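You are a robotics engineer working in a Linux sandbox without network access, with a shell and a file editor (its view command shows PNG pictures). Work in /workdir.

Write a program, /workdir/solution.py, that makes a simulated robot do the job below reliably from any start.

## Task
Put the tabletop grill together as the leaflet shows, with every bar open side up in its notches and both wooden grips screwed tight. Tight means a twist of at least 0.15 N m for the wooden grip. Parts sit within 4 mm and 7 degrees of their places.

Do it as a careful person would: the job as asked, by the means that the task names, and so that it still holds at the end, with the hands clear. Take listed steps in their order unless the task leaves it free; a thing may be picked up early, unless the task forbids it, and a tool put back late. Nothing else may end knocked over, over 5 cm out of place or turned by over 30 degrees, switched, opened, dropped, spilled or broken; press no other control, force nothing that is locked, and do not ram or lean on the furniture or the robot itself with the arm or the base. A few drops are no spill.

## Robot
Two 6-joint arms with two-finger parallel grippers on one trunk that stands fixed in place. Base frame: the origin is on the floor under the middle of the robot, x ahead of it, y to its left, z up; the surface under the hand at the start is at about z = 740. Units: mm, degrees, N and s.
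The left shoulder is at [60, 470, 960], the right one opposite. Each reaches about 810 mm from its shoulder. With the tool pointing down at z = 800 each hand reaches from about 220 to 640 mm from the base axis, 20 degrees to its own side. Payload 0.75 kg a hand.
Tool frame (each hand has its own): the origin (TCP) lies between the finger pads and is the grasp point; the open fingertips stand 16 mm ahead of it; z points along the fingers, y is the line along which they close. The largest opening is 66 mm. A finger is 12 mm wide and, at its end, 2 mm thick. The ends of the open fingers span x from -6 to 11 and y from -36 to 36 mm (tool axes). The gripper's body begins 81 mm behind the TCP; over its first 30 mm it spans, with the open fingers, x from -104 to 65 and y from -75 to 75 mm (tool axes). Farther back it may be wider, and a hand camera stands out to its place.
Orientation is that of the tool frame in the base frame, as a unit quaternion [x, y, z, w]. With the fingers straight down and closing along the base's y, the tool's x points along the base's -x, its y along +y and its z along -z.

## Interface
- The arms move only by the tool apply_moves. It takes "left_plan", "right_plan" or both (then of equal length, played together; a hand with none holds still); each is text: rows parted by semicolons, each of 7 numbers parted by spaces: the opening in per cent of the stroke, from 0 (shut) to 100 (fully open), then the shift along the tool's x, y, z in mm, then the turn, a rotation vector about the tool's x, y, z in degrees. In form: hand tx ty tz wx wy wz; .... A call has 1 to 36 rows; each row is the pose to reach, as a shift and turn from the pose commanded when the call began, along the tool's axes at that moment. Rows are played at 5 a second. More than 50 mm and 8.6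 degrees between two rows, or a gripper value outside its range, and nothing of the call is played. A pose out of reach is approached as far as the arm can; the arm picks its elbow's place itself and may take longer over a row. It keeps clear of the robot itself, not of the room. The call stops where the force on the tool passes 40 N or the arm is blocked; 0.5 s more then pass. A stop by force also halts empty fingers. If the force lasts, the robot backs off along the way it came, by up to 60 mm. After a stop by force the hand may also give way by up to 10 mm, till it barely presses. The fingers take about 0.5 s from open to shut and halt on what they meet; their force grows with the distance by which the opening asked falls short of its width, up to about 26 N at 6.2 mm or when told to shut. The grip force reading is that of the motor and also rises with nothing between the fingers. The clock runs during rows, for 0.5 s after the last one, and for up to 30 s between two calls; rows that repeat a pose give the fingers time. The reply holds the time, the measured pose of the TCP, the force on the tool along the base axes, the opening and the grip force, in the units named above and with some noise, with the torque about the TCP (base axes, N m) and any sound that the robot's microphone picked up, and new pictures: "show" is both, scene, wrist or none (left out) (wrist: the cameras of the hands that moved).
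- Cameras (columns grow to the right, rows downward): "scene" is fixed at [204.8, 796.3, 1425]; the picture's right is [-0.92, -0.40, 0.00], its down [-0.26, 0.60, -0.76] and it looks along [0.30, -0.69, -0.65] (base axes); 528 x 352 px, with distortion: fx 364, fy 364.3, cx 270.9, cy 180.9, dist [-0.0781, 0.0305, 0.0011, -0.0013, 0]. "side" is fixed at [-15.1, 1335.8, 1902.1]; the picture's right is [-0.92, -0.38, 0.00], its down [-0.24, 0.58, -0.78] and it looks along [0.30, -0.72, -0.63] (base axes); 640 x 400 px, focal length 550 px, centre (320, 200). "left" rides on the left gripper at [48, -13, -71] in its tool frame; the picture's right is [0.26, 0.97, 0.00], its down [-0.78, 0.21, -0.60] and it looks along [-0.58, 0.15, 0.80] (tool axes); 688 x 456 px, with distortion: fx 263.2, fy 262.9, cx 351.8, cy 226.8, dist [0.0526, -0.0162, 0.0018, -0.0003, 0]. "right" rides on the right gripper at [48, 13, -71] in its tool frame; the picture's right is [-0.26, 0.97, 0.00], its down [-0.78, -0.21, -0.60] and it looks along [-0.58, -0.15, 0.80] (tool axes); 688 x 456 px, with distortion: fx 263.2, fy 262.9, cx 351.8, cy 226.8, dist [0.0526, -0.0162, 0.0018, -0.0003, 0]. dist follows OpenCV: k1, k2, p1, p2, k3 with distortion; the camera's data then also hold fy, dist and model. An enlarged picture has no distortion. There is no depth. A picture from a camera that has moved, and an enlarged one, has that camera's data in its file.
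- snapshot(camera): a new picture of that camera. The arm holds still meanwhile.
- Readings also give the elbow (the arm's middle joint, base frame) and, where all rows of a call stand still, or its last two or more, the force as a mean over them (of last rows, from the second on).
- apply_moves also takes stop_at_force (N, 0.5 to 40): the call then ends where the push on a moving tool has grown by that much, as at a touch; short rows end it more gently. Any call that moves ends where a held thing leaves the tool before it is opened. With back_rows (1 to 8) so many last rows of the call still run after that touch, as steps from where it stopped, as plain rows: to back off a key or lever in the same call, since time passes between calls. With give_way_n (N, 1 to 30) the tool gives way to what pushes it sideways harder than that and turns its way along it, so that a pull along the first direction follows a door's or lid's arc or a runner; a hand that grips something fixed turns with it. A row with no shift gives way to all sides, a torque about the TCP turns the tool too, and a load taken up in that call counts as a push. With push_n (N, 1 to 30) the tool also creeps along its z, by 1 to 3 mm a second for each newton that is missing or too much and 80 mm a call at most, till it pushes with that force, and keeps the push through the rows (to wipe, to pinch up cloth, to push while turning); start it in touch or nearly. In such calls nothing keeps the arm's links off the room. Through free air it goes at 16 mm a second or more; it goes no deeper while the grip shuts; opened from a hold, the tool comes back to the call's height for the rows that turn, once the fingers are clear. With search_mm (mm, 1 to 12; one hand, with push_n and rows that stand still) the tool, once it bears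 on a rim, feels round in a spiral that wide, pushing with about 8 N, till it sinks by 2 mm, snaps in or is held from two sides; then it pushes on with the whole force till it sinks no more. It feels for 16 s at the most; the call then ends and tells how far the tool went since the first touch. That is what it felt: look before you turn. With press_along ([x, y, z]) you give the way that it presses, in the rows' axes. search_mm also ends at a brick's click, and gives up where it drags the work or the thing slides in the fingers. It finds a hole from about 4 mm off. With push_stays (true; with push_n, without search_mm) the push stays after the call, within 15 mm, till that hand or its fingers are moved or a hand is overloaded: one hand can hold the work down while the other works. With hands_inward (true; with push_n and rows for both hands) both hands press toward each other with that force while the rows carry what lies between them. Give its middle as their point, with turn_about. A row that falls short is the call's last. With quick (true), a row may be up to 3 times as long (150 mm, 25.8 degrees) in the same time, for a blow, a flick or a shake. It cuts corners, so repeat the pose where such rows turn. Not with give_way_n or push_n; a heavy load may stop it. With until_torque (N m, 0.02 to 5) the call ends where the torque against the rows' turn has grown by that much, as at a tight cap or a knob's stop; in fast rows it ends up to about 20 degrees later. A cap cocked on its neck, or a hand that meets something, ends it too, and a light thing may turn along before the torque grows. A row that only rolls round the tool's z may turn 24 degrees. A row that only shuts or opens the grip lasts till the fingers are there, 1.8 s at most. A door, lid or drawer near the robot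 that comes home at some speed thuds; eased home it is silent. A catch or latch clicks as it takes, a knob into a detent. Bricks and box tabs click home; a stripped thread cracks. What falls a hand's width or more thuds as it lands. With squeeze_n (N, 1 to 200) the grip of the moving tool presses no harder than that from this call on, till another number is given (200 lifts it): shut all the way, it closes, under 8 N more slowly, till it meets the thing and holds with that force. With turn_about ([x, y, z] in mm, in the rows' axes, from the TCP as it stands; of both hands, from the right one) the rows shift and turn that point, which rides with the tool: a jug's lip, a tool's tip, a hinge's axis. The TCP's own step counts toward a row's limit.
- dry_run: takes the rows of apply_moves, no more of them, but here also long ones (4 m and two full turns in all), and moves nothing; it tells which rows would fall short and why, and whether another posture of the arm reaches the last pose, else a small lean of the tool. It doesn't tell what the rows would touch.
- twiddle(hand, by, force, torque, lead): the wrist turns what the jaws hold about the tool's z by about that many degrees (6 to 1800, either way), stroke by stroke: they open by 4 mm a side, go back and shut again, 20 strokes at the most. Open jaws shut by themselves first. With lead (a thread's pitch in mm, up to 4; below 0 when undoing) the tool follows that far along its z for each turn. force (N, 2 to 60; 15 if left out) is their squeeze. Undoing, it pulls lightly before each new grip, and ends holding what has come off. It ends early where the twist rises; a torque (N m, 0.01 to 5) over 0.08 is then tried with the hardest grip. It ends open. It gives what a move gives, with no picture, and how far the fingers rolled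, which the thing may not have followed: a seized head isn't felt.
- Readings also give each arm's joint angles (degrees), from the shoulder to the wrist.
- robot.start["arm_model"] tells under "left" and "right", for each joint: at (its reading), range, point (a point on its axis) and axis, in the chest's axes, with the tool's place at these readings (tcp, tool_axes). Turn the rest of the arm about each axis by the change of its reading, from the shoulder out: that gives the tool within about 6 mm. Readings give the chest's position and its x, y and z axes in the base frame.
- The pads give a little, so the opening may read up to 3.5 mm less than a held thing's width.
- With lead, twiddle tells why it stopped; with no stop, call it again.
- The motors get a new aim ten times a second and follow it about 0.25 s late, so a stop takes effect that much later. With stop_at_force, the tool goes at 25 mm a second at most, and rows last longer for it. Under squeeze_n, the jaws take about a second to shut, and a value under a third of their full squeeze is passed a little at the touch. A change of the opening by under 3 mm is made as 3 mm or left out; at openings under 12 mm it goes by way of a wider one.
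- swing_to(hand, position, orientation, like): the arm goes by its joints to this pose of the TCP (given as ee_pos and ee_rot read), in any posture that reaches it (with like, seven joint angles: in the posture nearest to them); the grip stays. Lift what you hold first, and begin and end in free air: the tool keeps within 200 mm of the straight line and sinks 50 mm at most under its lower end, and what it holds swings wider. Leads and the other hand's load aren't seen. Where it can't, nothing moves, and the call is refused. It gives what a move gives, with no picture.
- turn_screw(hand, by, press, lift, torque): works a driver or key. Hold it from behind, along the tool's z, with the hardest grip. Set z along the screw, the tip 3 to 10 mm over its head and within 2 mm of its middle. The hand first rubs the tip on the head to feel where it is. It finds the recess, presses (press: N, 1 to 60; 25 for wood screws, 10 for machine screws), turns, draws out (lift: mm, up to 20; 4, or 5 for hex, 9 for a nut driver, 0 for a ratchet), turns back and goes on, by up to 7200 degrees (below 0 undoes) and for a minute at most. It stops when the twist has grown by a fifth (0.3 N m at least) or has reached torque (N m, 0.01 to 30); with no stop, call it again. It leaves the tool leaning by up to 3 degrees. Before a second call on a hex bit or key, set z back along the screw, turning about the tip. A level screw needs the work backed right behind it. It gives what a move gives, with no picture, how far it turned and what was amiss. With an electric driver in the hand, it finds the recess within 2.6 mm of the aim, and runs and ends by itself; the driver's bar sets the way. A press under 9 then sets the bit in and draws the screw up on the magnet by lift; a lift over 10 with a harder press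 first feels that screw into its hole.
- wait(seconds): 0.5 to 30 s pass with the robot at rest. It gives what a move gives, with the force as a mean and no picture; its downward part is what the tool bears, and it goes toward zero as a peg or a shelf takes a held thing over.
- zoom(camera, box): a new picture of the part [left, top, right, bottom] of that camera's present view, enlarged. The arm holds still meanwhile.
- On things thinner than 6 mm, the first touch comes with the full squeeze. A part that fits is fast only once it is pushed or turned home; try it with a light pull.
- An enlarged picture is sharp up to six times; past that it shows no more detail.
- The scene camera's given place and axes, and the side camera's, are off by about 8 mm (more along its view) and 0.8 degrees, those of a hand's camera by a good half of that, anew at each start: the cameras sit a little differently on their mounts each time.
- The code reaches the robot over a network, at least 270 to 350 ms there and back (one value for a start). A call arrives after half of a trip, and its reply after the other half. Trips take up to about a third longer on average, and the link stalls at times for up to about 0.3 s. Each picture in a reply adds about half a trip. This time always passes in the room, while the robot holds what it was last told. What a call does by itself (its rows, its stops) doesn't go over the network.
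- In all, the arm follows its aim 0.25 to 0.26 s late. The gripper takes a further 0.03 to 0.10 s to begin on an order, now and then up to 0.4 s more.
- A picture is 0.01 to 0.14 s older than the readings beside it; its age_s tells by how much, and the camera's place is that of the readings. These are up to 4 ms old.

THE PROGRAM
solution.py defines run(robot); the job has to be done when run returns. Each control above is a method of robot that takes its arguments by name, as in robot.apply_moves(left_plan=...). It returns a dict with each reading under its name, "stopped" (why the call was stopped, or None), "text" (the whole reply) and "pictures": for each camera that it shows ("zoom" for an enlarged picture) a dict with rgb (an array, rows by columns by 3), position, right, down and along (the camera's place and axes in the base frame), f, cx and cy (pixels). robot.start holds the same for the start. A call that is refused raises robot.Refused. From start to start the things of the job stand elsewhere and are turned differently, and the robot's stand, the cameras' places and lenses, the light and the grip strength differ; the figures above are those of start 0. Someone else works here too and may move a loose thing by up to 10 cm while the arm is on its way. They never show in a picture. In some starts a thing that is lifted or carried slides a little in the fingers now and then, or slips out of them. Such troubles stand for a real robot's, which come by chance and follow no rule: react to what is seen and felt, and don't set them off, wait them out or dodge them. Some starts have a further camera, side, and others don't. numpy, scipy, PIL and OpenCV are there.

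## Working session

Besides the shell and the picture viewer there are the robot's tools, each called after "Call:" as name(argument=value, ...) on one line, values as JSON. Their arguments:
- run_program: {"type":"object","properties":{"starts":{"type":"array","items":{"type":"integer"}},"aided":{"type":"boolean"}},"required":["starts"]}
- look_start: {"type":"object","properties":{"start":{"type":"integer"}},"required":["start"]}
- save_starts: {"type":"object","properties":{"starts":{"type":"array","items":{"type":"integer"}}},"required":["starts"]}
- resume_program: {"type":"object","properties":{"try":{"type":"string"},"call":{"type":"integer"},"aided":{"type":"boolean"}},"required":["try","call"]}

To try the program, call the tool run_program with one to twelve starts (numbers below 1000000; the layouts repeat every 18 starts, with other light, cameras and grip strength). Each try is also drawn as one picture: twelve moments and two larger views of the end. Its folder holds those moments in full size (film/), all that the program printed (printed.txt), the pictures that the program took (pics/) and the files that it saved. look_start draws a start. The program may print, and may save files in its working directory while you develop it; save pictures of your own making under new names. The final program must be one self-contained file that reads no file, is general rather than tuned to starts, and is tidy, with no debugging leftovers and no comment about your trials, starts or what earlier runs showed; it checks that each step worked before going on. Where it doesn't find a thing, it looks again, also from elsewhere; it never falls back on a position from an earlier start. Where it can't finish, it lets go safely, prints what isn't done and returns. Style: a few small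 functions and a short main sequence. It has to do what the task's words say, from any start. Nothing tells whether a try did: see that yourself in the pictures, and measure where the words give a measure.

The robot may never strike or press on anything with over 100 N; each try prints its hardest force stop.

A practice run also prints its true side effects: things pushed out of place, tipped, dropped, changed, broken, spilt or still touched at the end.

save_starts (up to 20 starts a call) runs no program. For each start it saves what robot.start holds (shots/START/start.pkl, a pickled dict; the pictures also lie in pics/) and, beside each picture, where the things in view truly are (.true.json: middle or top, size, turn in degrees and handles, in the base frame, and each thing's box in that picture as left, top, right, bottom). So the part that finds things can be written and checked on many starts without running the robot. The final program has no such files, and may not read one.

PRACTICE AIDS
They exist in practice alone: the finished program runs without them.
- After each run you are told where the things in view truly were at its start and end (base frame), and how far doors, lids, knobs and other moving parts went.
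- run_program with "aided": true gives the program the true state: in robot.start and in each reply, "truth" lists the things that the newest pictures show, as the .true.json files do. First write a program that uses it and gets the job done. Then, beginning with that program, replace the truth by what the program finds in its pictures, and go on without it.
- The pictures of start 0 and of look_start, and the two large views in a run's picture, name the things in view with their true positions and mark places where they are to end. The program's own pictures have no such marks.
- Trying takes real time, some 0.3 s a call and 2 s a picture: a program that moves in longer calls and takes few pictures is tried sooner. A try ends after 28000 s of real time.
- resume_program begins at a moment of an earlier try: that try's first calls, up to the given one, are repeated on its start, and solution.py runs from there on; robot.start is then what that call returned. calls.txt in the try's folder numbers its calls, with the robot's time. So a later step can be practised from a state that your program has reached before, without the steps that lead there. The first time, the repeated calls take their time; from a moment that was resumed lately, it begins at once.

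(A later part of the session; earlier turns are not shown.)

```bash
cd /workdir; cat src/f_search.py src/i_plan.py
```

```text
# ---------------------------------------------------------------- searching

FAR = 650
SLACK, SEATED, ANYHOW = (0.1, 0.1, 0.1, 0.4, 0.4, 0.4), (1.5, 1.5, 1, 2, 2, 1), (6, 6, 4, 6, 6, 4)
LEVEL, FLAT = (0.02, 0.02, 2, 8, 8, 0.05), (0.7, 0.7, 4, 6, 6, 0.7)


class Relief:
    """The height of whatever stands on the table, on a grid of one millimetre."""

    def __init__(self, solids):
        self.maps = {0: np.full((1600, 1000), TABLE, np.float32)}
        for solid in sorted(solids, key=lambda solid: solid[:, 2].max()):
            cv2.fillConvexPoly(self.maps[0], cv2.convexHull(self.cells(solid)), solid[:, 2].max())

    @staticmethod
    def cells(points):
        return np.clip(points[..., :2] + (0.5, 800.5), 0, (999, 1599)).astype(np.int32)

    def room(self, points, margin=0):
        """How far each row of points could sink if all that stands there were wider by margin."""
        if margin not in self.maps:
            self.maps[margin] = cv2.dilate(self.maps[0], cv2.getStructuringElement(cv2.MORPH_ELLIPSE, (2 * margin + 1,) * 2))
        cells = self.cells(points)
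        return (points[..., 2] - self.maps[margin][cells[..., 1], cells[..., 0]]).min(-1)


def relief_of(things, solids=()):
    return Relief([carry(thing.pose, s) for thing in things if not thing.holder for s in thing.shape.solids] + list(solids))


def lowered(relief, shape, poses):
    """The poses at which a shape comes to rest when it is let down from the given ones."""
    return shift(z=-relief.room(carry(poses, shape.skin[::1 + len(shape.skin) // 60]))) @ poses


def settled(relief, shape, poses):
    """As lowered, but a long part also tips along its length until its middle lies lowest."""
    pitches = np.arange(-30, 31, 2) if shape.high[0] > 50 else np.zeros(1)
    points = carry(poses, shape.skin[::1 + len(shape.skin) // 200])
    pivots = shift(*carry(poses, shape.middle[None])[:, 0].T) @ turn("z", heading(poses))
    rooms, levers = relief.room(points[..., None, :]), carry(inv(pivots), points)[..., 0]
    sinks = np.array([(rooms - levers * np.tan(pitch * DEG)).min(1) - 0.02 * abs(pitch) for pitch in pitches])
    return shift(z=-sinks.max(0)) @ pivots @ turn("y", pitches[sinks.argmax(0)]) @ inv(pivots) @ poses


def settled_in_sight(relief, shape, poses, eye):
    """Resting poses whose middles stay about on the lines of sight to those of the given ones."""
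    for _ in range(2):
        before, after = (carry(T, shape.middle[None])[:, 0] for T in (poses, settled(relief, shape, poses)))
        poses = shift(*((eye - before) * ((after - before) / (eye - before))[:, 2:]).T) @ poses
    return settled(relief, shape, poses)


def edge_scores(picture, shape, poses, blur):
    """A rough match of many poses: it takes all edges that face the camera as seen."""
    some = slice(500 if shape.smooth.mean() > 0.5 else 200)
    ray = -(poses[:, None, :3, 3] @ poses[:, :3, :3]) - shape.points[some]
    a, b = (ray * shape.n1[some]).sum(2), (ray * shape.n2[some]).sum(2)
    facing = np.where(shape.smooth[some], a * b < 0, np.maximum(a, b) >= 0)
    points = carry(poses, shape.points[some])
    normals = picture.normals(points, shape.along[some] @ np.swapaxes(poses[:, :3, :3], 1, 2))
    return picture.rate(picture.project(points), normals * facing[..., None], blur) / (facing.mean(1) + 1e-3)


def edges_of(world, view, thing, *but):
    """The points and directions of a thing's edges that a view should show, in the camera's axes."""
    pose = world.relative(view, thing)[0]
    shown = visible(view.picture, thing.shape, pose, world.screens(view, thing, *but))
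    return carry(pose, thing.shape.points[shown]), thing.shape.along[shown] @ pose[:3, :3].T


def unexplained(world, view, *but):
    """The view's picture without the edges of the things that are known."""
    edges = [edges_of(world, view, thing, *but) for thing in world.known(*but)]
    points = [np.zeros((0, 3))] + [points + step * along for points, along in edges for step in (-1.5, 0, 1.5)]
    return view.picture.without(view.picture.project(np.concatenate(points)))


def borrows(world, thing, views):
    """Whether most of the edges that speak for a thing belong to other things."""
    rates = np.zeros(2)
    for view in views:
        points, along = edges_of(world, view, thing)
        for k, picture in enumerate((view.picture, unexplained(world, view, thing)) if len(points) else ()):
            rates[k] += picture.rate(picture.project(points)[None], picture.normals(points, along)[None], 1)[0]
    return rates[1] < 0.45 * rates[0]


def contrast(picture, kind, poses):
    """How much the colour inside a thing at each pose suits it, and that round it does not."""
    middle, half = kind.core.mean(0), np.ptp(kind.core, axis=0) / 2 + 12 + kind.shape.radius / 6
    rim = middle + half * np.delete(block((-1, 0, 1), (-1, 0, 1), [0]), 4, 0)
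    return picture.tint(carry(poses, kind.core), kind.tint) - 0.5 * picture.tint(carry(poses, rim), kind.tint)


def starting_poses(world, view, kind, relief, area):
    """Resting poses within an area (x, y, radius) at which the picture has the colour of a kind of thing."""
    picture, back, middle, radius = view.picture, inv(camera_of(view)), kind.core.mean(0), kind.shape.radius
    x, y = grid(*(c + np.arange(-area[2], area[2], 3 + radius / 40) for c in area[:2]))
    spots = np.column_stack([x, y, middle[2] - relief.room(np.column_stack([x, y, 0 * x])[:, None])])[(x > 185) & (x < 850)]
    probes = [[0, 0, 0]] if radius < 150 else circle(0, 0, 0, 20, 6)
    spots = spots[picture.tint(carry(back, spots[:, None] + probes), kind.tint) > (0.05 if radius < 150 else -0.3)]
    spots = spots[unhidden(picture, carry(back, spots), world.screens(view))]
    if kind.grasps:
        spots = spots[(spots[:, 0] > world.table[:, 0].min() - 10) & (Relief(world.barriers).room(spots[:, None]) > 0)]
    yaws = np.arange(0, 360, max(3.6, 400 / radius))
    turns = np.concatenate([turn("z", yaws[yaws < 360 / (len(kind.spins) if stance[2, 2] > 0.9 else 1)]) @ stance
                            for stance in kind.stances]) @ shift(*-middle)
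    poses = [turns[:0]]
    for level in (spots[:, 2] < TABLE + middle[2] + 20, spots[:, 2] >= TABLE + middle[2] + 20):
        if level.any():
            tints = np.array([contrast(picture, kind, back @ shift(*spots[level].T) @ T) for T in turns])
            j, i = np.unravel_index(np.argsort(-(tints + 0.2 * RANDOM.random(tints.shape)).ravel())[:3000], tints.shape)
            poses.append(shift(*spots[level][i].T) @ turns[j])
    return np.concatenate(poses)


def guesses(world, view, kind, area):
    """A few unlike resting poses that suit the picture's colours and unexplained edges best."""
    picture, back, shape = unexplained(world, view), inv(camera_of(view)), kind.shape
    relief = relief_of(world.known() if kind.grasps else [])
    poses, found = starting_poses(world, view, kind, relief, area), []
    scale = picture.focal[0] / norm(carry(back, np.array([[*area[:2], TABLE]])))
    for size in (3, 2, 1, 1) if len(poses) else ():
        poses = np.concatenate([settled_in_sight(relief, shape, some, inv(back)[:3, 3]) for some in batches(poses)])
        scores = np.concatenate([edge_scores(picture, shape, some, np.ceil(size * scale * 2.5) / 2) for some in batches(back @ poses)])
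        found = distinct(poses, scores * (1 + picture.tint(carry(back @ poses, kind.core), kind.tint)), shape, 8 * size, 12 / size)
        pivots = np.repeat([pose @ shift(*shape.middle) for _, pose in found], 60, 0)
        steps = RANDOM.normal(size=(4, len(pivots))) * size * (np.arange(len(pivots)) % 60 > 0)
        places = shift(*pivots[:, :3, 3].T)
        poses = shift(*steps[:2] * 0.7) @ places @ turn("z", steps[2] * 50 / shape.radius) @ inv(places) @ pivots
        poses = poses @ shift(steps[3] * shape.high[0] / 25) @ shift(*-shape.middle)
    return found[:3]


def distinct(poses, scores, shape, count, apart):
    """The best poses with their scores, leaving out those close to a better one."""
    ends = carry(poses, np.array([shape.middle, shape.high]))
    scores, found = scores.copy(), []
    while len(found) < count and scores.max() > -9:
        best = scores.argmax()
        found.append((scores[best], poses[best]))
        scores[norm(ends - ends[best], axis=2).max(1) < apart] = -9
    return found


def shows_much(world, view, thing):
    pose = world.relative(view, thing)[0]
    return norm(pose[:3, 3]) < FAR and len(edges_of(world, view, thing)[0]) > 0.35 * len(thing.shape.seen_from(inv(pose)[:3, 3]))


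def confirm(world, thing, pose, spread, views, needed):
    """Places a thing and refines its pose in the views; returns the evidence for it, if so many of them bear it out.
    Close views count most. A pose that is unusual, or in the air, counts less."""
    world.put(thing, pose, spread)
    marks, kind = [], thing.kind
    for view in views:
        fit = shows_much(world, view, thing) and world.fit(view, thing, SLACK)
        if fit:
            tint = view.picture.tint(carry(fit.pose, kind.core)[None], kind.tint)[0]
            marks.append((fit.count, fit.quality, tint, view.picture.focal[0] / norm(fit.pose[:3, 3])))
            if fit.quality > 0.8 * kind.least:
                world.learn(view, thing, fit)
    count, quality, tint, scale = np.reshape(marks, (-1, 4)).T
    if (quality > kind.least).sum() < needed or tint.mean() < 0 or count @ (quality - kind.least) < 0 or overlaps(world, thing):
        return 0
    evidence = (count * scale / scale.mean()) @ (quality - 0.8 * kind.least)
    if not kind.grasps or spread is SEATED:
        return evidence
    points = carry(thing.pose, thing.shape.skin)
    if points[:, 2].min() < TABLE - 8 or borrows(world, thing, views):
        return 0
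    floats = relief_of(world.known(thing)).room(points, 2) > 3
    return evidence * 0.9 ** sum([spread is ANYHOW, pose[2, 2] < 0.8, floats, floats])


def overlaps(world, thing):
    """Whether a thing would take the room of another of its own sort, part or board."""
    points = carry(thing.pose, thing.shape.skin[::10])
    for other in world.known(thing):
        own = carry(inv(other.where()), points)
        if bool(other.kind.grasps) == bool(thing.kind.grasps) and ((own > other.shape.low) & (own < other.shape.high)).all(1).mean() > 0.15:
            return True
    return False


def hunt(world, thing, trials, views, needed=1, least=0):
    """Settles on the best of the trials, each a pose, its spread and the view to begin with. True if one suits."""
    thing.pose = None
    before = world.save()
    best = (least, before)
    for pose, spread, first in trials:
        evidence = confirm(world, thing, pose, spread, [first] + [view for view in views if view is not first], needed)
        if evidence > best[0]:
            best = (evidence, world.save())
        world.restore(before)
    world.restore(best[1])
    return thing.pose is not None


def lies_flat(relief, shape, poses):
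    """Whether all that is under a shape is level with its underside."""
    points = carry(poses, shape.skin[::1 + len(shape.skin) // 60])
    points[..., 2] = points[..., 2].min(-1, keepdims=True)
    return abs(relief.room(points[..., None, :])).max(-1) < 1.5


def leeway(relief, kind, pose):
    """How far the true pose may be from a guess at which a thing rests."""
    return LEVEL if not kind.grasps else FLAT if lies_flat(relief, kind.shape, pose) else ANYHOW


def trials_in(world, views, kind, area):
    relief = relief_of(world.known())
    found = [(score, pose, view) for view in views for score, pose in guesses(world, view, kind, area)]
    found.sort(key=lambda guess: -guess[0])
    return [(pose, leeway(relief, kind, pose), view) for score, pose, view in found
            if score > (0.6 if kind.grasps else 0.35) * found[0][0]]


def leaning(world, views, kind, area):
    """Trials for a long part, which may lean on anything: lines in space along which all views show unexplained edges,
    refined by a random search."""
    if len(views) < 2 or not kind.grasps or kind.shape.high[0] < 86:
        return []
    shape, relief, count = kind.shape, obstacles(world), 600 * area[2] + 30000
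    eyes = [(unexplained(world, view), inv(camera_of(view))) for view in views]
    scales = [picture.focal[0] / norm(carry(back, np.array([[*area[:2], TABLE + 50]]))) for picture, back in eyes]
    x, y = (RANDOM.uniform(c - area[2], c + area[2], count) for c in area[:2])
    poses = shift(x, y, TABLE + RANDOM.uniform(2, 125, count)) @ turn("z", RANDOM.uniform(0, 180, count))
    poses = poses @ turn("y", RANDOM.normal(0, 9, count))
    axis = carry(poses, block(np.linspace(-0.95, 0.95, 12) * shape.high[0], [0], [0]))
    rests = (x > world.table[:, 0].min() + 10) & (relief.room(axis) > 0) & (relief.room(axis, 10) < 20)
    poses, scores = poses[rests], 1
    for (picture, back), scale in zip(eyes, scales):
        points = carry(back, axis[rests])
        normals = picture.normals(points, (back @ poses)[:, None, :3, 0])
        scores = scores * (0.02 + picture.rate(picture.project(points), normals, np.ceil(6 * scale)).clip(0))
    found = distinct(poses, scores, shape, 100, 35)
    for size in (3, 2.5, 2, 1.6, 1.3, 1, 0.8, 0.6):
        poses = np.repeat([pose for _, pose in found], 3000 // len(found), 0)
        poses = poses @ frame(RANDOM.normal(size=(len(poses), 6)) * size * (3 * size ** 2 + 3, 1.2, 1.2, 8, 1.6, 1.6))
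        rates = [edge_scores(picture, shape, back @ poses @ shift(*-shape.middle), np.ceil(size * scale * 2.5) / 2)
                 for (picture, back), scale in zip(eyes, scales)]
        found = distinct(poses, np.prod(np.clip(rates, 0.02, 1), 0), shape, 5 * size ** 2 + 8, 40)
    return [(pose @ shift(*-shape.middle), ANYHOW, views[-1]) for _, pose in found]


def observe(world, view, things=None):
    """Refines the known things that a view shows, and returns those that it bears out."""
    matched = []
    for thing in things or world.known():
        fit = norm(world.relative(view, thing)[0][:3, 3]) < FAR and world.fit(view, thing, SLACK)
        if fit and fit.count > 25 and fit.quality > thing.kind.least:
            world.learn(view, thing, fit, (2, 2, 2, 3, 3, 2) if thing.kind.grasps else (0, 0, 1, 3, 3, 0))
            matched.append(thing)
            thing.misses = 0
        elif fit and fit.count > 60 and shows_much(world, view, thing):
            thing.misses += 1
    return matched


# ---------------------------------------------------------------- planning grasps

RELAY_COST = 9
HOVER = shift(z=-75)
FLOORS = TABLE + np.array([0, 8, 17, 50])
Step = collections.namedtuple("Step", "cost arm grasp board place final")


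def as_grasped(kind, poses, grasp):
    """The poses and the grasp to go by in taking parts that all lie the same way up. A round part's spin is free.
    A thin wall that lies over is taken at a slant, and the fingers roll it up as they shut."""
    up = poses[0, 2, :3]
    lean = np.degrees(np.arctan2(up[1], up[2]))
    if kind.spins is ALL_ROUND and up[2] < 0.95:
        return poses @ turn("z", np.degrees(np.arctan2(up[1], up[0]))), grasp
    if grasp.width < 5 and 46 < abs(lean) < 130:
        y, z = (grasp.tool @ shift(4, 0, 16))[1:3, 3]
        wall, depth = shift(0, abs(y) * np.sign(lean), (z + kind.shape.high[2]) / 2), kind.shape.high[2] - z
        opening = round(depth * np.tan(min(44, abs(lean) - 46) * DEG) + grasp.width + 7.5)
        return poses @ wall @ turn("x", 46 * np.sign(lean) - lean) @ inv(wall), grasp._replace(opening=opening)
    return poses, grasp


def tool_costs(arm, tools, opening, relief):
    """How awkward each tool pose is; infinite where it is out of reach or the hand has no room.
    A stretched arm cannot make fine moves."""
    costs = np.full(tools.shape[:-2], np.inf)
    able = tools[tools[..., 2, 2] < -0.55]
    q, lifted, drawn = (arm.joints(T) for T in (able, shift(z=30) @ able, able @ HOVER))
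    room = np.min([joint_room(q), joint_room(lifted) + 3, joint_room(drawn) + 3], 0)
    awkward = 8 / (abs(room) + 2) + (np.maximum(0, 52 - q[:, 2]) / 6) ** 2 + 6 * (1 + able[:, 2, 2] + able[:, 2, 1] ** 2)
    costs[tools[..., 2, 2] < -0.55] = np.where(room > 0, awkward, np.inf)
    for some in batches(np.argwhere(costs < np.inf)):
        hands = carry(tools[tuple(some.T)], hand_points(opening))
        drawn = carry(tools[tuple(some.T)] @ HOVER, hand_points(OPEN)[::8])
        snug = relief.room(hands, 1)
        cramped = 25.0 * (snug < 1.5) + 2 * (relief.room(hands, 3) < 1.5) + (relief.room(hands, 8) < 3)
        costs[tuple(some.T)] += np.where((snug < -0.5) | (relief.room(drawn, 3) < 1.5), np.inf, cramped)
    return costs


def best_tools(arm, kind, poses, grasp, relief):
    """For each pose of a part, the least awkward tool pose for a grasp, and its cost."""
    tools = poses[:, None] @ kind.spins @ grasp.tool
    costs = tool_costs(arm, tools, grasp.opening, relief)
    costs += abs(arm.joints(tools)[..., 5]) / 300
    return tools[np.arange(len(poses)), costs.argmin(1)], costs.min(1)


def grasp_costs(world, thing, poses):
    """The cost of the best grasp on a part at each of these poses."""
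    relief = obstacles(world, thing)
    return np.min([grasp.cost + best_tools(arm, thing.kind, *as_grasped(thing.kind, poses, grasp), relief)[1]
                   for arm in world.arms for grasp in thing.kind.grasps], 0)


def level_places(world, kind, stance, relief):
    """Places with a flat and free floor for a part, most of them midway between the arms."""
    count, outline = 4000, ConvexHull(world.table).equations
    x, y, yaw = RANDOM.uniform(230, 650, count), RANDOM.normal(0, 220, count), RANDOM.uniform(0, 360, count)
    poses = lowered(relief, kind.shape, shift(x, y) @ turn("z", yaw) @ stance)
    points = carry(poses, kind.shape.skin[::1 + len(kind.shape.skin) // 60])
    points[..., 2] = points[..., 2].min(1, keepdims=True)
    free = lies_flat(relief, kind.shape, poses) & (relief.room(points, 10) > -1) & (abs(points[:, :1, 2] - FLOORS).min(1) < 1.5)
    on_table = (points[..., :2] @ outline[:, :2].T + outline[:, 2]).max((1, 2)) < -25
    return poses[free & on_table][:160]


def bridges(world, kind, stance, relief):
    """Places for a long part across the firebox's rim or, if it lies over, across two bars that sit side by side."""
    x, yaw, flip = grid(np.arange(-60, 61, 30), (70, 90, 110), (0, 180))
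    spots = [*shift(x, 17.5, 95) @ turn("z", yaw + flip), *shift(0, [0, 17.5, 35] * 2, 95) @ turn("z", [0, 180] * 3)]
    spots = list(world.box.pose @ spots[:None if kind is NOTCHED_BEARER else len(x)])
    bars = [bar.pose for bar in world.known() if bar.kind is GRILL_BAR and not bar.holder and bar.pose[2, 2] > 0.99]
    for one, other in itertools.combinations(bars if stance[2, 2] < 0.9 else [], 2):
        x, y, z = (inv(one) @ other)[:3, 3]
        if abs(x) < 10 and 50 < abs(y) < 130 and abs(z) < 3:
            level = shift(*one[:3, 3]) @ turn("z", heading(one))
            spots += list(level @ shift([-35, 0, 35] * 2, y / 2, BAR.high[2]) @ turn("z", [90, -90] * 3))
    corners = carry(stance, kind.shape.corners)
    poses = spots @ shift(0, -corners[:, 1].mean(), -corners[:, 2].min()) @ stance
    return poses[relief.room(carry(poses, kind.shape.skin), 3) > -2]


def relay_places(world, thing, relief):
    """Where a part can be set down to be taken anew, in groups of one stance each. A channel that lies on its back is
    set down so far over that it falls on its side; a bearer that lies flat is laid where a finger gets under it."""
    kind = thing.kind
    if kind.spins is ALL_ROUND:
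        groups = [level_places(world, kind, stance, relief) for stance in kind.stances]
    elif kind is GRILL_BAR or kind is NOTCHED_BEARER:
        groups = [np.reshape(free_seats(world, kind), (-1, 4, 4))]
    else:
        groups = [level_places(world, kind, ONE_WAY[0], relief)]
    if kind is GREASE_GUTTER:
        groups.append(bridges(world, kind, ONE_WAY[0], relief))
    if thing.where()[2, 2] < 0.65 and kind is NOTCHED_BEARER:
        groups.append(bridges(world, kind, kind.stances[1], relief))
    elif thing.where()[2, 2] < 0.65 and (kind is GRILL_BAR or kind is GREASE_GUTTER):
        for lift, stance in ((0, kind.stances[1]), (7, turn("x", 125))):
            groups.append(shift(z=lift) @ np.concatenate([places(world, kind, stance, relief) for places in (level_places, bridges)]))
    return [group for group in groups if len(group)]


def step_to(world, cost, arm, grasp, target, final=False):
    """A step whose target goes by the board that bears it."""
    board = next((board for board in world.known() if not board.kind.grasps and board.bears(target)), world.box)
    return Step(cost, arm, grasp, board, inv(board.pose) @ target, final)


def route(world, thing, goal, ahead=False):
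    """The first step of the cheapest way to bring a part to its goal, with up to three relays. After failures other ways
    get a chance. A part that is made ready ahead of its turn has to wait beside the firebox."""
    kind, relief = thing.kind, obstacles(world, thing)
    ways = [(arm, grasp) for arm in world.arms for grasp in kind.grasps]
    if thing.holder:
        ways.append((thing.holder, thing.grasp._replace(tool=inv(thing.pose))))

    def putting(poses):
        return np.array([best_tools(arm, kind, poses, grasp, relief)[1] for arm, grasp in ways])

    def taking(poses):
        return own[:, None] + [best_tools(arm, kind, *as_grasped(kind, poses, grasp), relief)[1] for arm, grasp in ways]

    own = np.array([grasp.cost for _, grasp in ways]) + 2 * thing.failures * RANDOM.random(len(ways))
    last_leg = putting(goal[None])[:, 0]
    if kind is WOODEN_GRIP:
        last_leg += [0 if grasp.tool[2, 2] < -0.99 else np.inf for _, grasp in ways]
    begin = np.r_[np.full(len(ways) - 1, np.inf), 0] if thing.holder else taking(thing.pose[None])[:, 0]
    direct = last_leg + (np.inf if ahead and (thing.holder or world.box.bears(thing.pose)) else 0)
    onward, targets = direct, np.array([goal] * len(ways))
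    groups = relay_places(world, thing, relief) if (begin + direct).min() > RELAY_COST + 3 and begin.min() < np.inf else []
    if groups:
        places, puts = np.concatenate(groups), [putting(group) for group in groups]
        takes = np.hstack([own[:, None] + costs if kind.spins is ALL_ROUND or group[0, 2, 2] > 0.9 else taking(group)
                           for group, costs in zip(groups, puts)])
        rest = (takes + last_leg[:, None]).min(0) + np.where(ahead & world.box.bears(places), np.inf, 0)
        for _ in range(3):
            by_relay = np.hstack(puts) + rest + RELAY_COST
            rest = np.minimum(rest, (takes + by_relay.min(1, keepdims=True)).min(0))
        onward = np.minimum(direct, by_relay.min(1))
        targets[onward < direct] = places[by_relay.argmin(1)][onward < direct]
    best = (begin + onward).argmin()
    arm, grasp = ways[best]
    target = best_tools(arm, kind, targets[[best]], grasp, relief)[0][0] @ inv(grasp.tool)
    return step_to(world, (begin + onward)[best], arm, grasp, target, onward[best] == direct[best])
```

```bash
cd /workdir; cat src/k_drag.py; cat dev/hooks.py dev/drop.py dev/mk.sh dev/lg.sh; cat dev/t67.py dev/sv2.py
```

```text
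# ---------------------------------------------------------------- sliding things to where the hands can work

WALL_SPOTS = np.concatenate([shift(block((-75, 0, 75), (-70.5, 70.5), [0])[:, 0], block((-75, 0, 75), (-53, 88), [0])[:, 1], 83),
                             shift(*block((-120.5, 120.5), (-12.5, 47.5), [83]).T) @ turn("z", 90)])
FOOTPRINT = np.concatenate([block(np.linspace(-190, 190, 21), (-102.5, 102.5), [0]), block((-190, 190), np.arange(-82, 83, 20.5), [0])])
FEET = block((-165, 165), (-77.5, 77.5), [0])


def remoteness(points):
    """The distances of points from the left and the right shoulder, seen from above."""
    return np.array([norm((points - shoulder(side))[..., :2], axis=-1) for side in (-1, 1)])


def stretches(world, kind, poses):
    """How far the arm on the parts' side, and the other one, must stretch to each seat; a hand may lean along a long part."""
    slide = 0 if kind.spins is ALL_ROUND else 105
    distances = remoteness(carry(poses[..., None, :, :] @ kind.seats, block((-slide, slide), [0], [0]))).min(-1)
    return distances[::-1] if np.median([thing.last[1] for thing in world.things if thing.kind is kind]) < 0 else distances


def shortfall(world, poses, margin=0):
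    """How far the seats lie out of reach, and the feet off the table, at each pose of the firebox.
    Bearers and bars change hands in a seat only."""
    total = 2 * np.maximum(0, world.table[:, 0].min() + margin - 3 - carry(poses, FEET)[..., 0].min(-1))
    for kind in LEAFLET_ORDER:
        excess = np.maximum(0, stretches(world, kind, poses) + margin - 570)
        total += excess.min(0).max(-1) * (2 if kind is WOODEN_GRIP else 0.5)
        if kind is NOTCHED_BEARER or kind is GRILL_BAR:
            total += excess.max(0).min(-1)
    return total


def drag_map(world):
    """A function that tells of poses of the firebox how crowded it is there, and how far out of reach.
    In passing one corner may jut out over the table's edge, but never two."""
    start, edge = world.box.pose, world.table[:, 0].min()
    taken = obstacles(world, world.box, *world.riders(world.box)).maps[0] > TABLE
    gaps = ndimage.distance_transform_edt(~taken) - ndimage.distance_transform_edt(taken)
    low, step = np.array([-100, start[0, 3] - 250, start[1, 3] - 200]), np.array([4, 10, 10])
    spots = shift(*grid(low[1] + 10 * np.arange(32), low[2] + 10 * np.arange(41)), TABLE).reshape(32, 41, 4, 4)
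    maps = np.zeros((2, 51, 32, 41))
    for k in range(51):
        poses = spots @ turn("z", heading(start) + low[0] + 4 * k)
        cells = Relief.cells(carry(poses, FOOTPRINT))
        juts = np.maximum(0, edge + 8 - np.sort(carry(poses, block((-190, 190), (-102.5, 102.5), [0]))[..., 0]))
        crowding = (np.maximum(0, 22 - gaps[cells[..., 1], cells[..., 0]].min(-1)) / 5) ** 2
        maps[:, k] = crowding + juts[..., 0] / 8 + (juts[..., 1] / 3) ** 2, shortfall(world, poses, 15)

    def look_up(poses):
        places = np.column_stack([heading(poses @ inv(start)), poses[:, :2, 3]])
        return [ndimage.map_coordinates(m, ((places - low) / step).T, order=1, cval=1e4) for m in maps]

    return look_up


def trailed(poses, points, pulls, gyration=130):
    """The poses of a thing after a point of it is drawn by a short pull; it trails like a cart."""
    levers = points - poses[:, :3, 3]
    angles = np.cross(levers, pulls)[:, 2] / (gyration ** 2 + (levers[:, :2] ** 2).sum(1)) / DEG
    return shift(*(points + pulls).T) @ turn("z", angles) @ shift(*-points.T) @ poses


def plan_drag(world):
    """A beam search over runs of straight pulls at the walls; returns the first pull's spot and end pose."""
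    look_up, pulls = drag_map(world), circle(0, 0, 0, 12, 16)[1:]
    poses, costs, firsts = world.box.pose[None], np.zeros(1), None
    best = (3 * look_up(poses)[1][0], None, None)
    for _ in range(5):
        run, spot, pull = grid(np.arange(len(poses)), np.arange(len(WALL_SPOTS)), np.arange(len(pulls)))
        pose, cost, ends = poses[run], costs[run] + 25, []
        points = (pose @ WALL_SPOTS[spot])[:, :3, 3]
        for k in range(7):
            pose = trailed(pose, points + k * pulls[pull], pulls[pull])
            crowding, lacking = look_up(pose)
            cost = cost + 2 + crowding + np.maximum(0, remoteness(points + k * pulls[pull]).min(0) - 575) ** 2 / 50
            ends.append((pose, cost, cost + 3 * lacking + 2 * crowding, run, spot))
        pose, cost, total, run, spot = (np.concatenate(column) for column in zip(*ends[1:]))
        order = np.argsort(total)[:8000]
        cells = np.column_stack([heading(pose[order]) / 6, pose[order, :2, 3] / 22]).round()
        keep = order[np.sort(np.unique(cells, axis=0, return_index=True)[1])[:120]]
        poses, costs = pose[keep], cost[keep]
        firsts = [firsts[run[k]] if firsts else (WALL_SPOTS[spot[k]], pose[k]) for k in keep]
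        best = min(best, (total[keep[0]], *firsts[0]), key=lambda plan: plan[0])
    return best[1:]


def drag(world, spot, target):
    """Pinches the firebox's wall at a spot and draws it toward a pose."""
    box, relief = world.box, obstacles(world, world.box)
    grasps = [grasp._replace(tool=spot @ spin @ grasp.tool) for grasp in pinches([0], [0], 0, 18, 3) for spin in BOTH_WAYS]
    arm, grasp = min(itertools.product(world.arms, grasps), key=lambda way: way[1].cost + best_tools(
        way[0], BOX, np.array([box.pose, target]), way[1], relief)[1].clip(0, (np.inf, 30)).sum())
    close_on(world, box, arm, grasp)
    try:
        follow(world, arm, line(arm, arm.tool(), target @ grasp.tool, 6))
        settle(world, arm, target @ grasp.tool, FINGERTIPS, 5)
    finally:
        tip = shift(*(arm.tool() @ shift(4, 0, 16))[:2, 3])
        guesses = [tip @ turn("z", angle) @ shift(*-(target @ spot)[:2, 3]) @ target for angle in (0, -5, 5, -10, 10)]
        let_go(world, arm, grasp.opening)
        relocate(world, box, [(guess, LEVEL) for guess in guesses], look_over(world, arm, (*target[:2, 3], 170), [], enlarge=False))


def draw_near(world):
    """Slides the firebox over the table until the hands can reach all its seats."""
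    for _ in range(10):
        spot, target = plan_drag(world) if shortfall(world, world.box.pose) else (None, None)
        if spot is None:
            return
        with attempt(world):
            drag(world, spot, target)


def plan_shove(world, thing):
    """The arm, a tool pose beside a part, and the push from there that best clears the part for a grasp."""
    kind, shape, count, relief = thing.kind, thing.shape, 2000, obstacles(world, thing)
    skin, poses = carry(thing.pose, shape.skin), np.tile(thing.pose @ shift(*shape.middle), (count, 1, 1))
    spots = RANDOM.choice(skin[skin[:, 2] <= np.quantile(skin[:, 2], 0.7)], count)
    ways = turn("z", heading(thing.pose) + RANDOM.integers(48, size=count) * 180 / len(kind.spins))
    pushes = ways[:, :3, 0] * RANDOM.uniform(15, 70, (count, 1))
    tools = (shift(*spots.T) @ ways @ shift(-10) @ turn("z", 90 * RANDOM.integers(4, size=count))
             @ turn("y", RANDOM.normal(180, 18, count)) @ shift(-4, 0, -16))
    costs = np.array([tool_costs(arm, tools, 0, obstacles(world)) for arm in world.arms]) + norm(pushes, axis=1) / 20
    for k in range(4):
        poses = trailed(poses, spots + k * pushes / 4, pushes / 4, 0.6 * shape.radius)
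        points = carry(poses, shape.skin[::1 + len(shape.skin) // 100] - shape.middle)[..., None, :]
        costs += 100 * (relief.room(points) < -2).mean(1)
        costs += [tool_costs(arm, shift(*pushes.T * (k + 1) / 4) @ tools, 0, relief) / 2 for arm in world.arms]
    costs += 60 * (relief.room(points, 15) < -2).mean(1) + 99 * (poses[:, 0, 3] < world.table[:, 0].min() + 30)
    few = np.argsort(costs.min(0))[:40]
    best = few[(costs.min(0)[few] + grasp_costs(world, thing, poses[few] @ shift(*-shape.middle)).clip(0, 40)).argmin()]
    if costs[:, best].min() == np.inf:
        raise Trouble(f"the fingers cannot get at the {kind.name}")
    return world.arms[costs[:, best].argmin()], tools[best], pushes[best] + 6 * unit(pushes[best])


def shove(world, thing):
    """Pushes a part that is hemmed in with the shut fingertips."""
    arm, tool, push = plan_shove(world, thing)
    travel(world, arm, arm.joints(tool @ HOVER))
    recheck(world, thing, take_picture(world, arm))
    set_opening(world, arm, 0)
    for left in (25, 0):
        follow(world, arm, line(arm, arm.tool(), tool @ shift(z=-left), 10))
        settle(world, arm, tool @ shift(z=-left), FINGERTIPS, 1.5)
    thing.lose()
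    for share in np.linspace(0, 1, int(norm(push) / 8) + 2)[1:]:
        nudge(world, arm, shift(*share * push) @ tool, FINGERTIPS, 0.3)
    let_go(world, arm, 0)




# ======== development hooks
import pickle, time, traceback, os
np.set_printoptions(precision=2, suppress=True, linewidth=200)
LOG = open("log.txt", "w"); MOVES = []; DRAGS = []; STATE = {"n": 0, "t": 0, "pic": 0, "world": None, "cpu": time.process_time()}
def log(*a):
    print(f"[{STATE['n']:4d} {STATE['t']:5.0f}]", *a, file=LOG, flush=True)
def nm(t): return t.kind.name.split()[-1] + str(STATE["world"].things.index(t))
def rel(t):
    w = STATE["world"]
    if t.pose is None: return "lost"
    P = t.where(); c = carry(P, t.shape.middle[None])[0]
    s = f"c={c.round(1)} yaw={heading(P):.1f} tilt={np.degrees(np.arccos(min(1, P[2, 2]))):.1f}"
    if len(t.kind.seats) and w.box.pose is not None:
        st = step_of(inv(w.box.pose @ t.kind.seats[:, None] @ t.kind.spins).reshape(-1, 4, 4) @ P); k = (norm(st[:, 3:], axis=1) + norm(st[:, :3], axis=1) * .1).argmin()
        if norm(st[k, 3:]) < 60: s += f" seat{k // len(t.kind.spins)} {st[k]}"
    return s
LIMIT = [3000, 16]
class Abort(Exception): pass
class Spy:
    def __init__(self, robot): self.robot = robot; self.start = robot.start; self.Refused = robot.Refused
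    def __getattr__(self, name):
        f = getattr(self.robot, name)
        def call(**k):
            if STATE["t"] > LIMIT[0] or STATE.get("troubles", 0) > LIMIT[1]: log("ABORT"); raise Abort()
            r = f(**k); STATE["n"] += 1; STATE["t"] = r.get("time", STATE["t"]); STATE["last"] = r
            if r.get("stopped"): log("STOPPED", name, r["stopped"])
            extra = [l for l in r["text"].splitlines() if l.strip() and not l.startswith(("time", "left_", "right_", "chest", "left joints", "right joints"))]
            if extra and name not in ("snapshot", "zoom"): log("  text", name, extra)
            if "truth" in r and r["truth"]: STATE["truth"] = r["truth"]
            return r
        return call
def wrap(name, before=None, after=None):
    f = globals()[name]
    def g(*a, **k):
        c = before(*a, **k) if before else None
        r = f(*a, **k)
        if after: after(r, c, *a, **k)
        return r
    globals()[name] = g
def draw(world, view, tag):
    pic = view.picture; im = np.ascontiguousarray((255 * (pic.rgb / 255.) ** (1 / 1.4)).astype(np.uint8))
    for t in world.known():
        M = world.relative(view, t)[0]
        for u in pic.project(carry(M, t.shape.points[visible(pic, t.shape, M, world.screens(view, t))])):
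            cv2.circle(im, tuple(int(v) for v in np.round(u * 16)), 10, (0, 255, 255) if t.kind.grasps else (0, 255, 0), -1, cv2.LINE_AA, 4)
    cv2.putText(im, f"{view_id(view)} {view.arm.name} {tag}", (4, im.shape[0] - 8), 0, .6, (255, 255, 0), 2)
    cv2.imwrite(f"v{view_id(view):04d}.jpg", im[..., ::-1], [cv2.IMWRITE_JPEG_QUALITY, 88])
def view_id(view): return view.picture.__dict__.setdefault("n", STATE["n"])
wrap("take_picture", after=lambda r, c, *a, **k: view_id(r))
_fit = World.fit; FITS = {}
def fit_(self, view, thing, spread):
    f = _fit(self, view, thing, spread)
    if f: FITS[thing] = (f, step_of(inv(self.relative(view, thing)[0] @ shift(*thing.shape.middle)) @ f.pose @ shift(*thing.shape.middle)))
    return f
World.fit = fit_
def observed(r, c, world, view, *a):
    log("  see", view_id(view), view.arm.name, f"f{view.picture.focal[0]:.0f}", " ".join(f"{nm(t)}{'' if t in r else '!'}:{f.count}/{f.quality:.2f}/{norm(g[3:]):.1f}" for t, (f, g) in FITS.items() if f.count > 25))
    for t in world.known():
        if t.holder: log("    held", nm(t), step_of(t.pose @ t.grasp.tool), rel(t), "sd", np.sqrt(world.doubt[t.slot, t.slot].diagonal()))
    draw(world, view, "")
wrap("observe", lambda *a: FITS.clear(), observed)
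wrap("hunt", after=lambda r, c, w, t, trials, views, **k: (len(trials) and log("  hunt", nm(t), len(trials), rel(t)), r and t.kind.grasps and draw(w, views[-1], "hunt")))
def nudged(r, c, w, arm, tool, marks, *a):
    e = carry(arm.tool(), marks) - carry(tool, marks); d = arm.tool()[:3, 3] - c
    log("    nudge", arm.name, "moved", d, "err", e.mean(0), f"max {norm(e[:, :2], axis=1).max():.1f} elbow {arm.q[2]:.0f} F", STATE["last"][arm.name + "_ft_force"])
wrap("nudge", lambda w, arm, *a: arm.tool()[:3, 3], nudged)
wrap("insert", lambda w, t, *a: log("insert", nm(t), rel(t)), lambda r, c, w, t, place, *a: log("inserted", round(r, 1), nm(t), step_of(inv(place) @ t.where())))
def followed(r, c, w, arm, path, **k):
    MOVES.append((arm.name, c[0], np.array(path), arm.sense.copy(), arm.aim.copy(), arm.q.copy(), bool(arm.held), k.get("onward", False)))
    if k.get("onward"): return
    e = step_of(inv(arm.tool(path[-1])) @ arm.tool()); log("    move", arm.name, len(path), "err", arm.tool(path[-1])[:3, :3] @ e[3:], f"{norm(e[:3]):.2f}", "dq", arm.q - path[-1], "F", STATE["last"][arm.name + "_ft_force"], "w", arm.width)
wrap("follow", lambda w, arm, path, **k: (arm.q.copy(), arm.sense.copy(), arm.aim.copy()), followed)
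wrap("route", after=lambda r, c, w, t, goal, *a: log("route", nm(t), f"{r.cost:.1f}", r.arm.name, step_of(turn("y", 180) @ r.grasp.tool @ shift(4, 0, 16)).round(0), "goal" if r.final else f"relay {(r.board.pose @ r.place)[:3, 3].round()} {r.place[2, 2]:.1f}"))
wrap("pick", lambda w, t, *a: log("pick", nm(t), rel(t)), lambda r, c, w, t, arm, *a: log("picked w", arm.width, step_of(t.pose @ t.grasp.tool)))
wrap("lower", lambda w, t, *a: log("lower", nm(t)))
wrap("leave", after=lambda r, c, w, t, *a: log("PUT", nm(t), rel(t)))
wrap("relocate", after=lambda r, c, w, t, *a: log("relocated", nm(t), rel(t)))
wrap("find", lambda w, ts: [log("FIND", nm(t), t.last) for t in ts if t.pose is None])
wrap("drag", lambda w, spot, target: (log("DRAG", spot[:2, 3], w.box.pose[:2, 3], heading(w.box.pose).round(1), "to", target[:2, 3], heading(target).round(1)), w.box.pose)[1],
     lambda r, c, w, spot, target: (DRAGS.append((spot, c, target, w.box.pose)), log("DRAGGED", w.box.pose[:2, 3], heading(w.box.pose).round(1), "short", shortfall(w, w.box.pose))))
def rolled(r, c, w, arm, angle, *a, **k):
    seat = min(w.box.pose @ WOODEN_GRIP.seats, key=lambda s: norm((s - arm.tool())[:3, 3])); T = inv(seat) @ arm.tool()
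    log("  roll", arm.name, f"{c:.0f}->{arm.q[5] * arm.side:.0f} tcp", T[:3, 3], "w", arm.width, "T", arm.torque[2], "F", STATE["last"][arm.name + "_ft_force"])
wrap("roll", lambda w, arm, *a, **k: arm.q[5] * arm.side, rolled)
wrap("screw_tight", after=lambda r, c, w, t, *a: log("SCREWED", r))
wrap("verify", lambda w, t, g, *a: log("VERIFY", nm(t), g[:3, 3], g[2, 2].round(2)), lambda r, c, w, t, *a: log("verified", r, rel(t)))
wrap("reexamine", lambda w, t, *a: log("REEXAMINE", nm(t), t.misses, rel(t)))
wrap("plan_shove", lambda w, t: log("SHOVE", nm(t), rel(t)), lambda r, c, w, t: log("shove", r[0].name, (r[1] @ shift(4, 0, 16))[:3, 3], r[1][:3, 2], r[2]))
wrap("inspect", lambda w: log("INSPECT"))
wrap("put_back", lambda w, t: log("PUT_BACK", nm(t)))
wrap("let_go", lambda w, arm, *a: arm.held and log("let_go", rel(arm.held)))
wrap("survey", lambda w: STATE.update(world=w), lambda r, c, w: ([log("FOUND", nm(t), rel(t)) for t in w.things], [log(a.name, a.errors) for a in w.arms], log("edge", w.table[:, 0].min())))
_trouble = Trouble.__init__
def trouble_(self, *a): _trouble(self, *a); log("TROUBLE", *a); STATE["troubles"] = STATE.get("troubles", 0) + 1
Trouble.__init__ = trouble_
_run = run
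def run(robot):
    try: _run(Spy(robot))
    except Abort: print("aborted by the development hooks")
    except Exception: log(traceback.format_exc()); raise
    finally:
        pickle.dump(MOVES, open("moves.pkl", "wb")); pickle.dump(DRAGS, open("drags.pkl", "wb")); w = STATE["world"]
        for t in w.things: log("END", nm(t), rel(t))
        for a in w.arms: log(a.name, "trim", a.trim)
        log("cpu", time.process_time() - STATE["cpu"])


# ======== development only: the fingers open in mid-carry, to practise what follows a slip
DROP = {"rng": None, "armed": False, "count": 0}
_lower, _follow = lower, follow
def lower(world, thing, step, slack):
    if DROP["rng"] is None: DROP["rng"] = np.random.default_rng(int(abs(world.robot.start["left_ft_force"][0] * 1000 + world.arms[0].errors[0] * 1e4)))
    chance = {"bar": 0.15, "bearer": 0.3}.get(thing.kind.name, 0.3 if thing.kind.name != "wooden grip" else 0.15)
    DROP["armed"] = DROP["count"] < 4 and not getattr(thing, "dropped", False) and DROP["rng"].random() < chance
    return _lower(world, thing, step, slack)
def follow(world, arm, path, **k):
    if DROP["armed"] and arm.held and len(path) > 4:
        DROP["armed"] = False; DROP["count"] += 1; thing = arm.held; thing.dropped = True
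        _follow(world, arm, path[:DROP["rng"].integers(2, len(path))])
        log("DROPPING", nm(thing), rel(thing))
        arm.opening = OPEN; command(world, arm, [arm.aim] * 3); arm.opening = 0; command(world, arm, [arm.aim] * 3)
        r = world.robot.robot.snapshot(camera="scene"); STATE["n"] += 1
        for t in r.get("truth") or []:
            if t["name"].split()[-1] == thing.kind.name.split()[-1]: log("   truth", t["name"], t["centre"], t.get("yaw"), t.get("tilt"))
        thing.lose(); arm.adrift = True
        raise Trouble("dropped for practice")
    return _follow(world, arm, path, **k)
LIMIT[:] = 4500, 26
#!/bin/bash
# mk.sh [extra files]: solution.py = sources + extras
cd /workdir; cat src/[a-z]_*.py "$@" > solution.py; python3 -c "
import ast;ast.parse(open('/workdir/solution.py').read())"; python3 -m pyflakes solution.py 2>/dev/null | head; wc -l solution.py
#!/bin/bash
# lg.sh run_start from to [width]: log lines of calls from..to
awk -v a=$2 -v b=$3 '{n=substr($0,2,4)+0} n>=a && n<=b' /workdir/runs/$1/log.txt | cut -c1-${4:-170}
exec(open('common.py').read()); load_src('abcdefghijkl'); exec(open('sv2.py').read())
np.set_printoptions(precision=1,suppress=True,linewidth=200)
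_c=confirm; rows=[]
def confirm(world,thing,pose,spread,vs,needed):
    e=_c(world,thing,pose,spread,vs,needed)
    if thing is w.rack and thing.shape is RACK: rows.append((pose[:2,3],thing.pose[:2,3],round(e),[(f.count,round(float(f.quality),2)) for v in vs for f in [shows_much(w,v,thing) and w.fit(v,thing,SLACK)] if f]))
    return e
for seed in range(int(sys.argv[1]),int(sys.argv[2])):
    RANDOM=np.random.default_rng(seed); rows.clear(); t0=time.time()
    w,views=survey_views('030_start112'); find_boards(w,views)
    print(seed,'box',w.box.pose[:2,3],'rack',w.rack.pose[:2,3],w.arms[0].errors,[[round(float(f.quality),2) if f else None for v in views[:4] for f in [w.fit(v,t,SLACK)]] for t in (w.box,w.rack)],round(time.time()-t0),flush=True)
    if abs(w.rack.pose[1,3]-352)>5: [print('    ',*r) for r in rows]
# the survey of a run, replayed
def survey_views(run):
    d=f'/workdir/runs/{run}/'; s=int(run.split('start')[1])
    files=[f for f in sorted(glob.glob(d+'pics/*.json'),key=lambda f:int(f.split('/')[-1].split('_')[0])) if not f.split('/')[-1].startswith('000') and 'true' not in f][:8]
    start=pickle.load(open(f'/workdir/shots/{s}/start.pkl','rb')); arms=[Arm(n,start) for n in('left','right')]
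    w=World(None,arms,[Thing(k) for k in [BOX,PARTS_BOARD,BAR_RACK]+[k for k in LEAFLET_ORDER for _ in k.seats]]); views=[]
    for a in arms:
        own=[]
        for f in files:
            if f.endswith(a.name+'.json'):
                data=json.load(open(f)); data['rgb']=cv2.imread(f[:-4]+'png')[...,::-1].copy()
                own.append(View(Picture(data,a.cast),a,inverse(a.side,shift(*-a.bias)@a.given_tool(data)),66))
        w.learn_mount(a,[v.picture for v in own]); views+=own; a.q=HOME.copy()
    return w,views
```

```bash
cd /workdir; grep -a "STOPPED\|TROUBLE\|DROPPING" runs/030_start111/log.txt | cut -c1-220; echo; cat runs/030_start111/printed.txt | tail -30; ls runs/030_start111 | grep -v "^v" 
```

```text
[ 276   591] DROPPING pan3 c=[ 464.5 -355.6  876.3] yaw=139.2 tilt=0.4
[ 279   595] TROUBLE dropped for practice
[ 483   944] DROPPING bearer7 c=[490.  -28.7 960.3] yaw=-13.4 tilt=60.5
[ 486   948] TROUBLE dropped for practice
[ 520  1018] TROUBLE the fingers shut to 0.0 mm on the bearer
[ 547  1083] TROUBLE the fingers shut to 0.0 mm on the bearer
[ 594  1186] TROUBLE the fingers cannot get at the bearer
[ 594  1186] TROUBLE the fingers cannot get at the bearer
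[ 612  1233] TROUBLE the bearer has moved
[ 629  1269] TROUBLE no bearer could be taken to its place
[ 653  1319] TROUBLE no bearer could be taken to its place
[ 674  1364] TROUBLE no bearer could be taken to its place
[ 752  1508] STOPPED apply_moves stopped in row 4 (right hand): the torque grew by the amount asked; the commanded pose is now the measured one
[ 818  1626] STOPPED apply_moves stopped in row 8 (left hand): the torque grew by the amount asked; the commanded pose is now the measured one
[ 857  1686] TROUBLE the fingers cannot get at the bearer
[ 857  1686] TROUBLE the fingers cannot get at the bearer
[ 873  1731] TROUBLE no bearer could be taken to its place
[ 889  1758] TROUBLE the fingers shut to 0.0 mm on the bearer
[ 958  1879] TROUBLE the bearer does not go in
[1068  2035] TROUBLE no room for the grasp
[1080  2052] STOPPED apply_moves stopped in row 6 (left hand): the force on the tool passed its limit at 103 N (the readings are from after the stop); the commanded pose is now the measured one
[1080  2052] TROUBLE stopped in row 6 (left hand): the force on the tool passed its limit at 103 N (the readings are from after the stop); the commanded pose is now the measured one
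[1082  2055] STOPPED apply_moves stopped in row 7 (left hand): the force on the tool passed its limit at 40 N (the readings are from after the stop); the commanded pose is now the measured one
[1082  2055] TROUBLE stopped in row 7 (left hand): the force on the tool passed its limit at 40 N (the readings are from after the stop); the commanded pose is now the measured one
[1083  2057] STOPPED swing_to stopped (left hand): the held thing left the tool; the commanded pose is now the measured one
[1083  2057] TROUBLE stopped (left hand): the held thing left the tool; the commanded pose is now the measured one
[1101  2091] TROUBLE the bearer has moved
[1125  2150] STOPPED apply_moves stopped in row 3 (right hand): the torque grew by the amount asked; the commanded pose is now the measured one
[1151  2189] STOPPED apply_moves stopped in row 2 (left hand): the torque grew by the amount asked; the commanded pose is now the measured one
[1257  2397] TROUBLE the grease cup is not to be seen
[1265  2412] TROUBLE the grease gutter has moved
[1282  2452] TROUBLE the grease gutter has moved
[1317  2558] TROUBLE the grease gutter has moved
[1339  2612] TROUBLE the grease gutter has moved
[1342  2623] TROUBLE the fingers cannot get at the grease gutter
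[1342  2623] TROUBLE the fingers cannot get at the grease gutter
[1342  2623] TROUBLE the fingers cannot get at the grease gutter
[1342  2623] TROUBLE the fingers cannot get at the grease gutter

A step failed: dropped for practice
A step failed: dropped for practice
A step failed: the fingers shut to 0.0 mm on the bearer
A step failed: the fingers shut to 0.0 mm on the bearer
A step failed: the fingers cannot get at the bearer
A step failed: the fingers cannot get at the bearer
A step failed: the bearer has moved
A step failed: no bearer could be taken to its place
A step failed: no bearer could be taken to its place
A step failed: no bearer could be taken to its place
A step failed: the fingers cannot get at the bearer
A step failed: the fingers cannot get at the bearer
A step failed: no bearer could be taken to its place
A step failed: the fingers shut to 0.0 mm on the bearer
A step failed: the bearer does not go in
A step failed: no room for the grasp
A step failed: stopped in row 6 (left hand): the force on the tool passed its limit at 103 N (the readings are from after the stop); the commanded pose is now the measured one
A step failed: stopped in row 7 (left hand): the force on the tool passed its limit at 40 N (the readings are from after the stop); the commanded pose is now the measured one
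A step failed: stopped (left hand): the held thing left the tool; the commanded pose is now the measured one
A step failed: the bearer has moved
A step failed: the grease cup is not to be seen
A step failed: the grease gutter has moved
A step failed: the grease gutter has moved
A step failed: the grease gutter has moved
A step failed: the grease gutter has moved
A step failed: the fingers cannot get at the grease gutter
A step failed: the fingers cannot get at the grease gutter
A step failed: the fingers cannot get at the grease gutter
A step failed: the fingers cannot get at the grease gutter
aborted by the development hooks
calls.txt
drags.pkl
film
film.png
log.txt
moves.pkl
pics
printed.txt
solution.py
```

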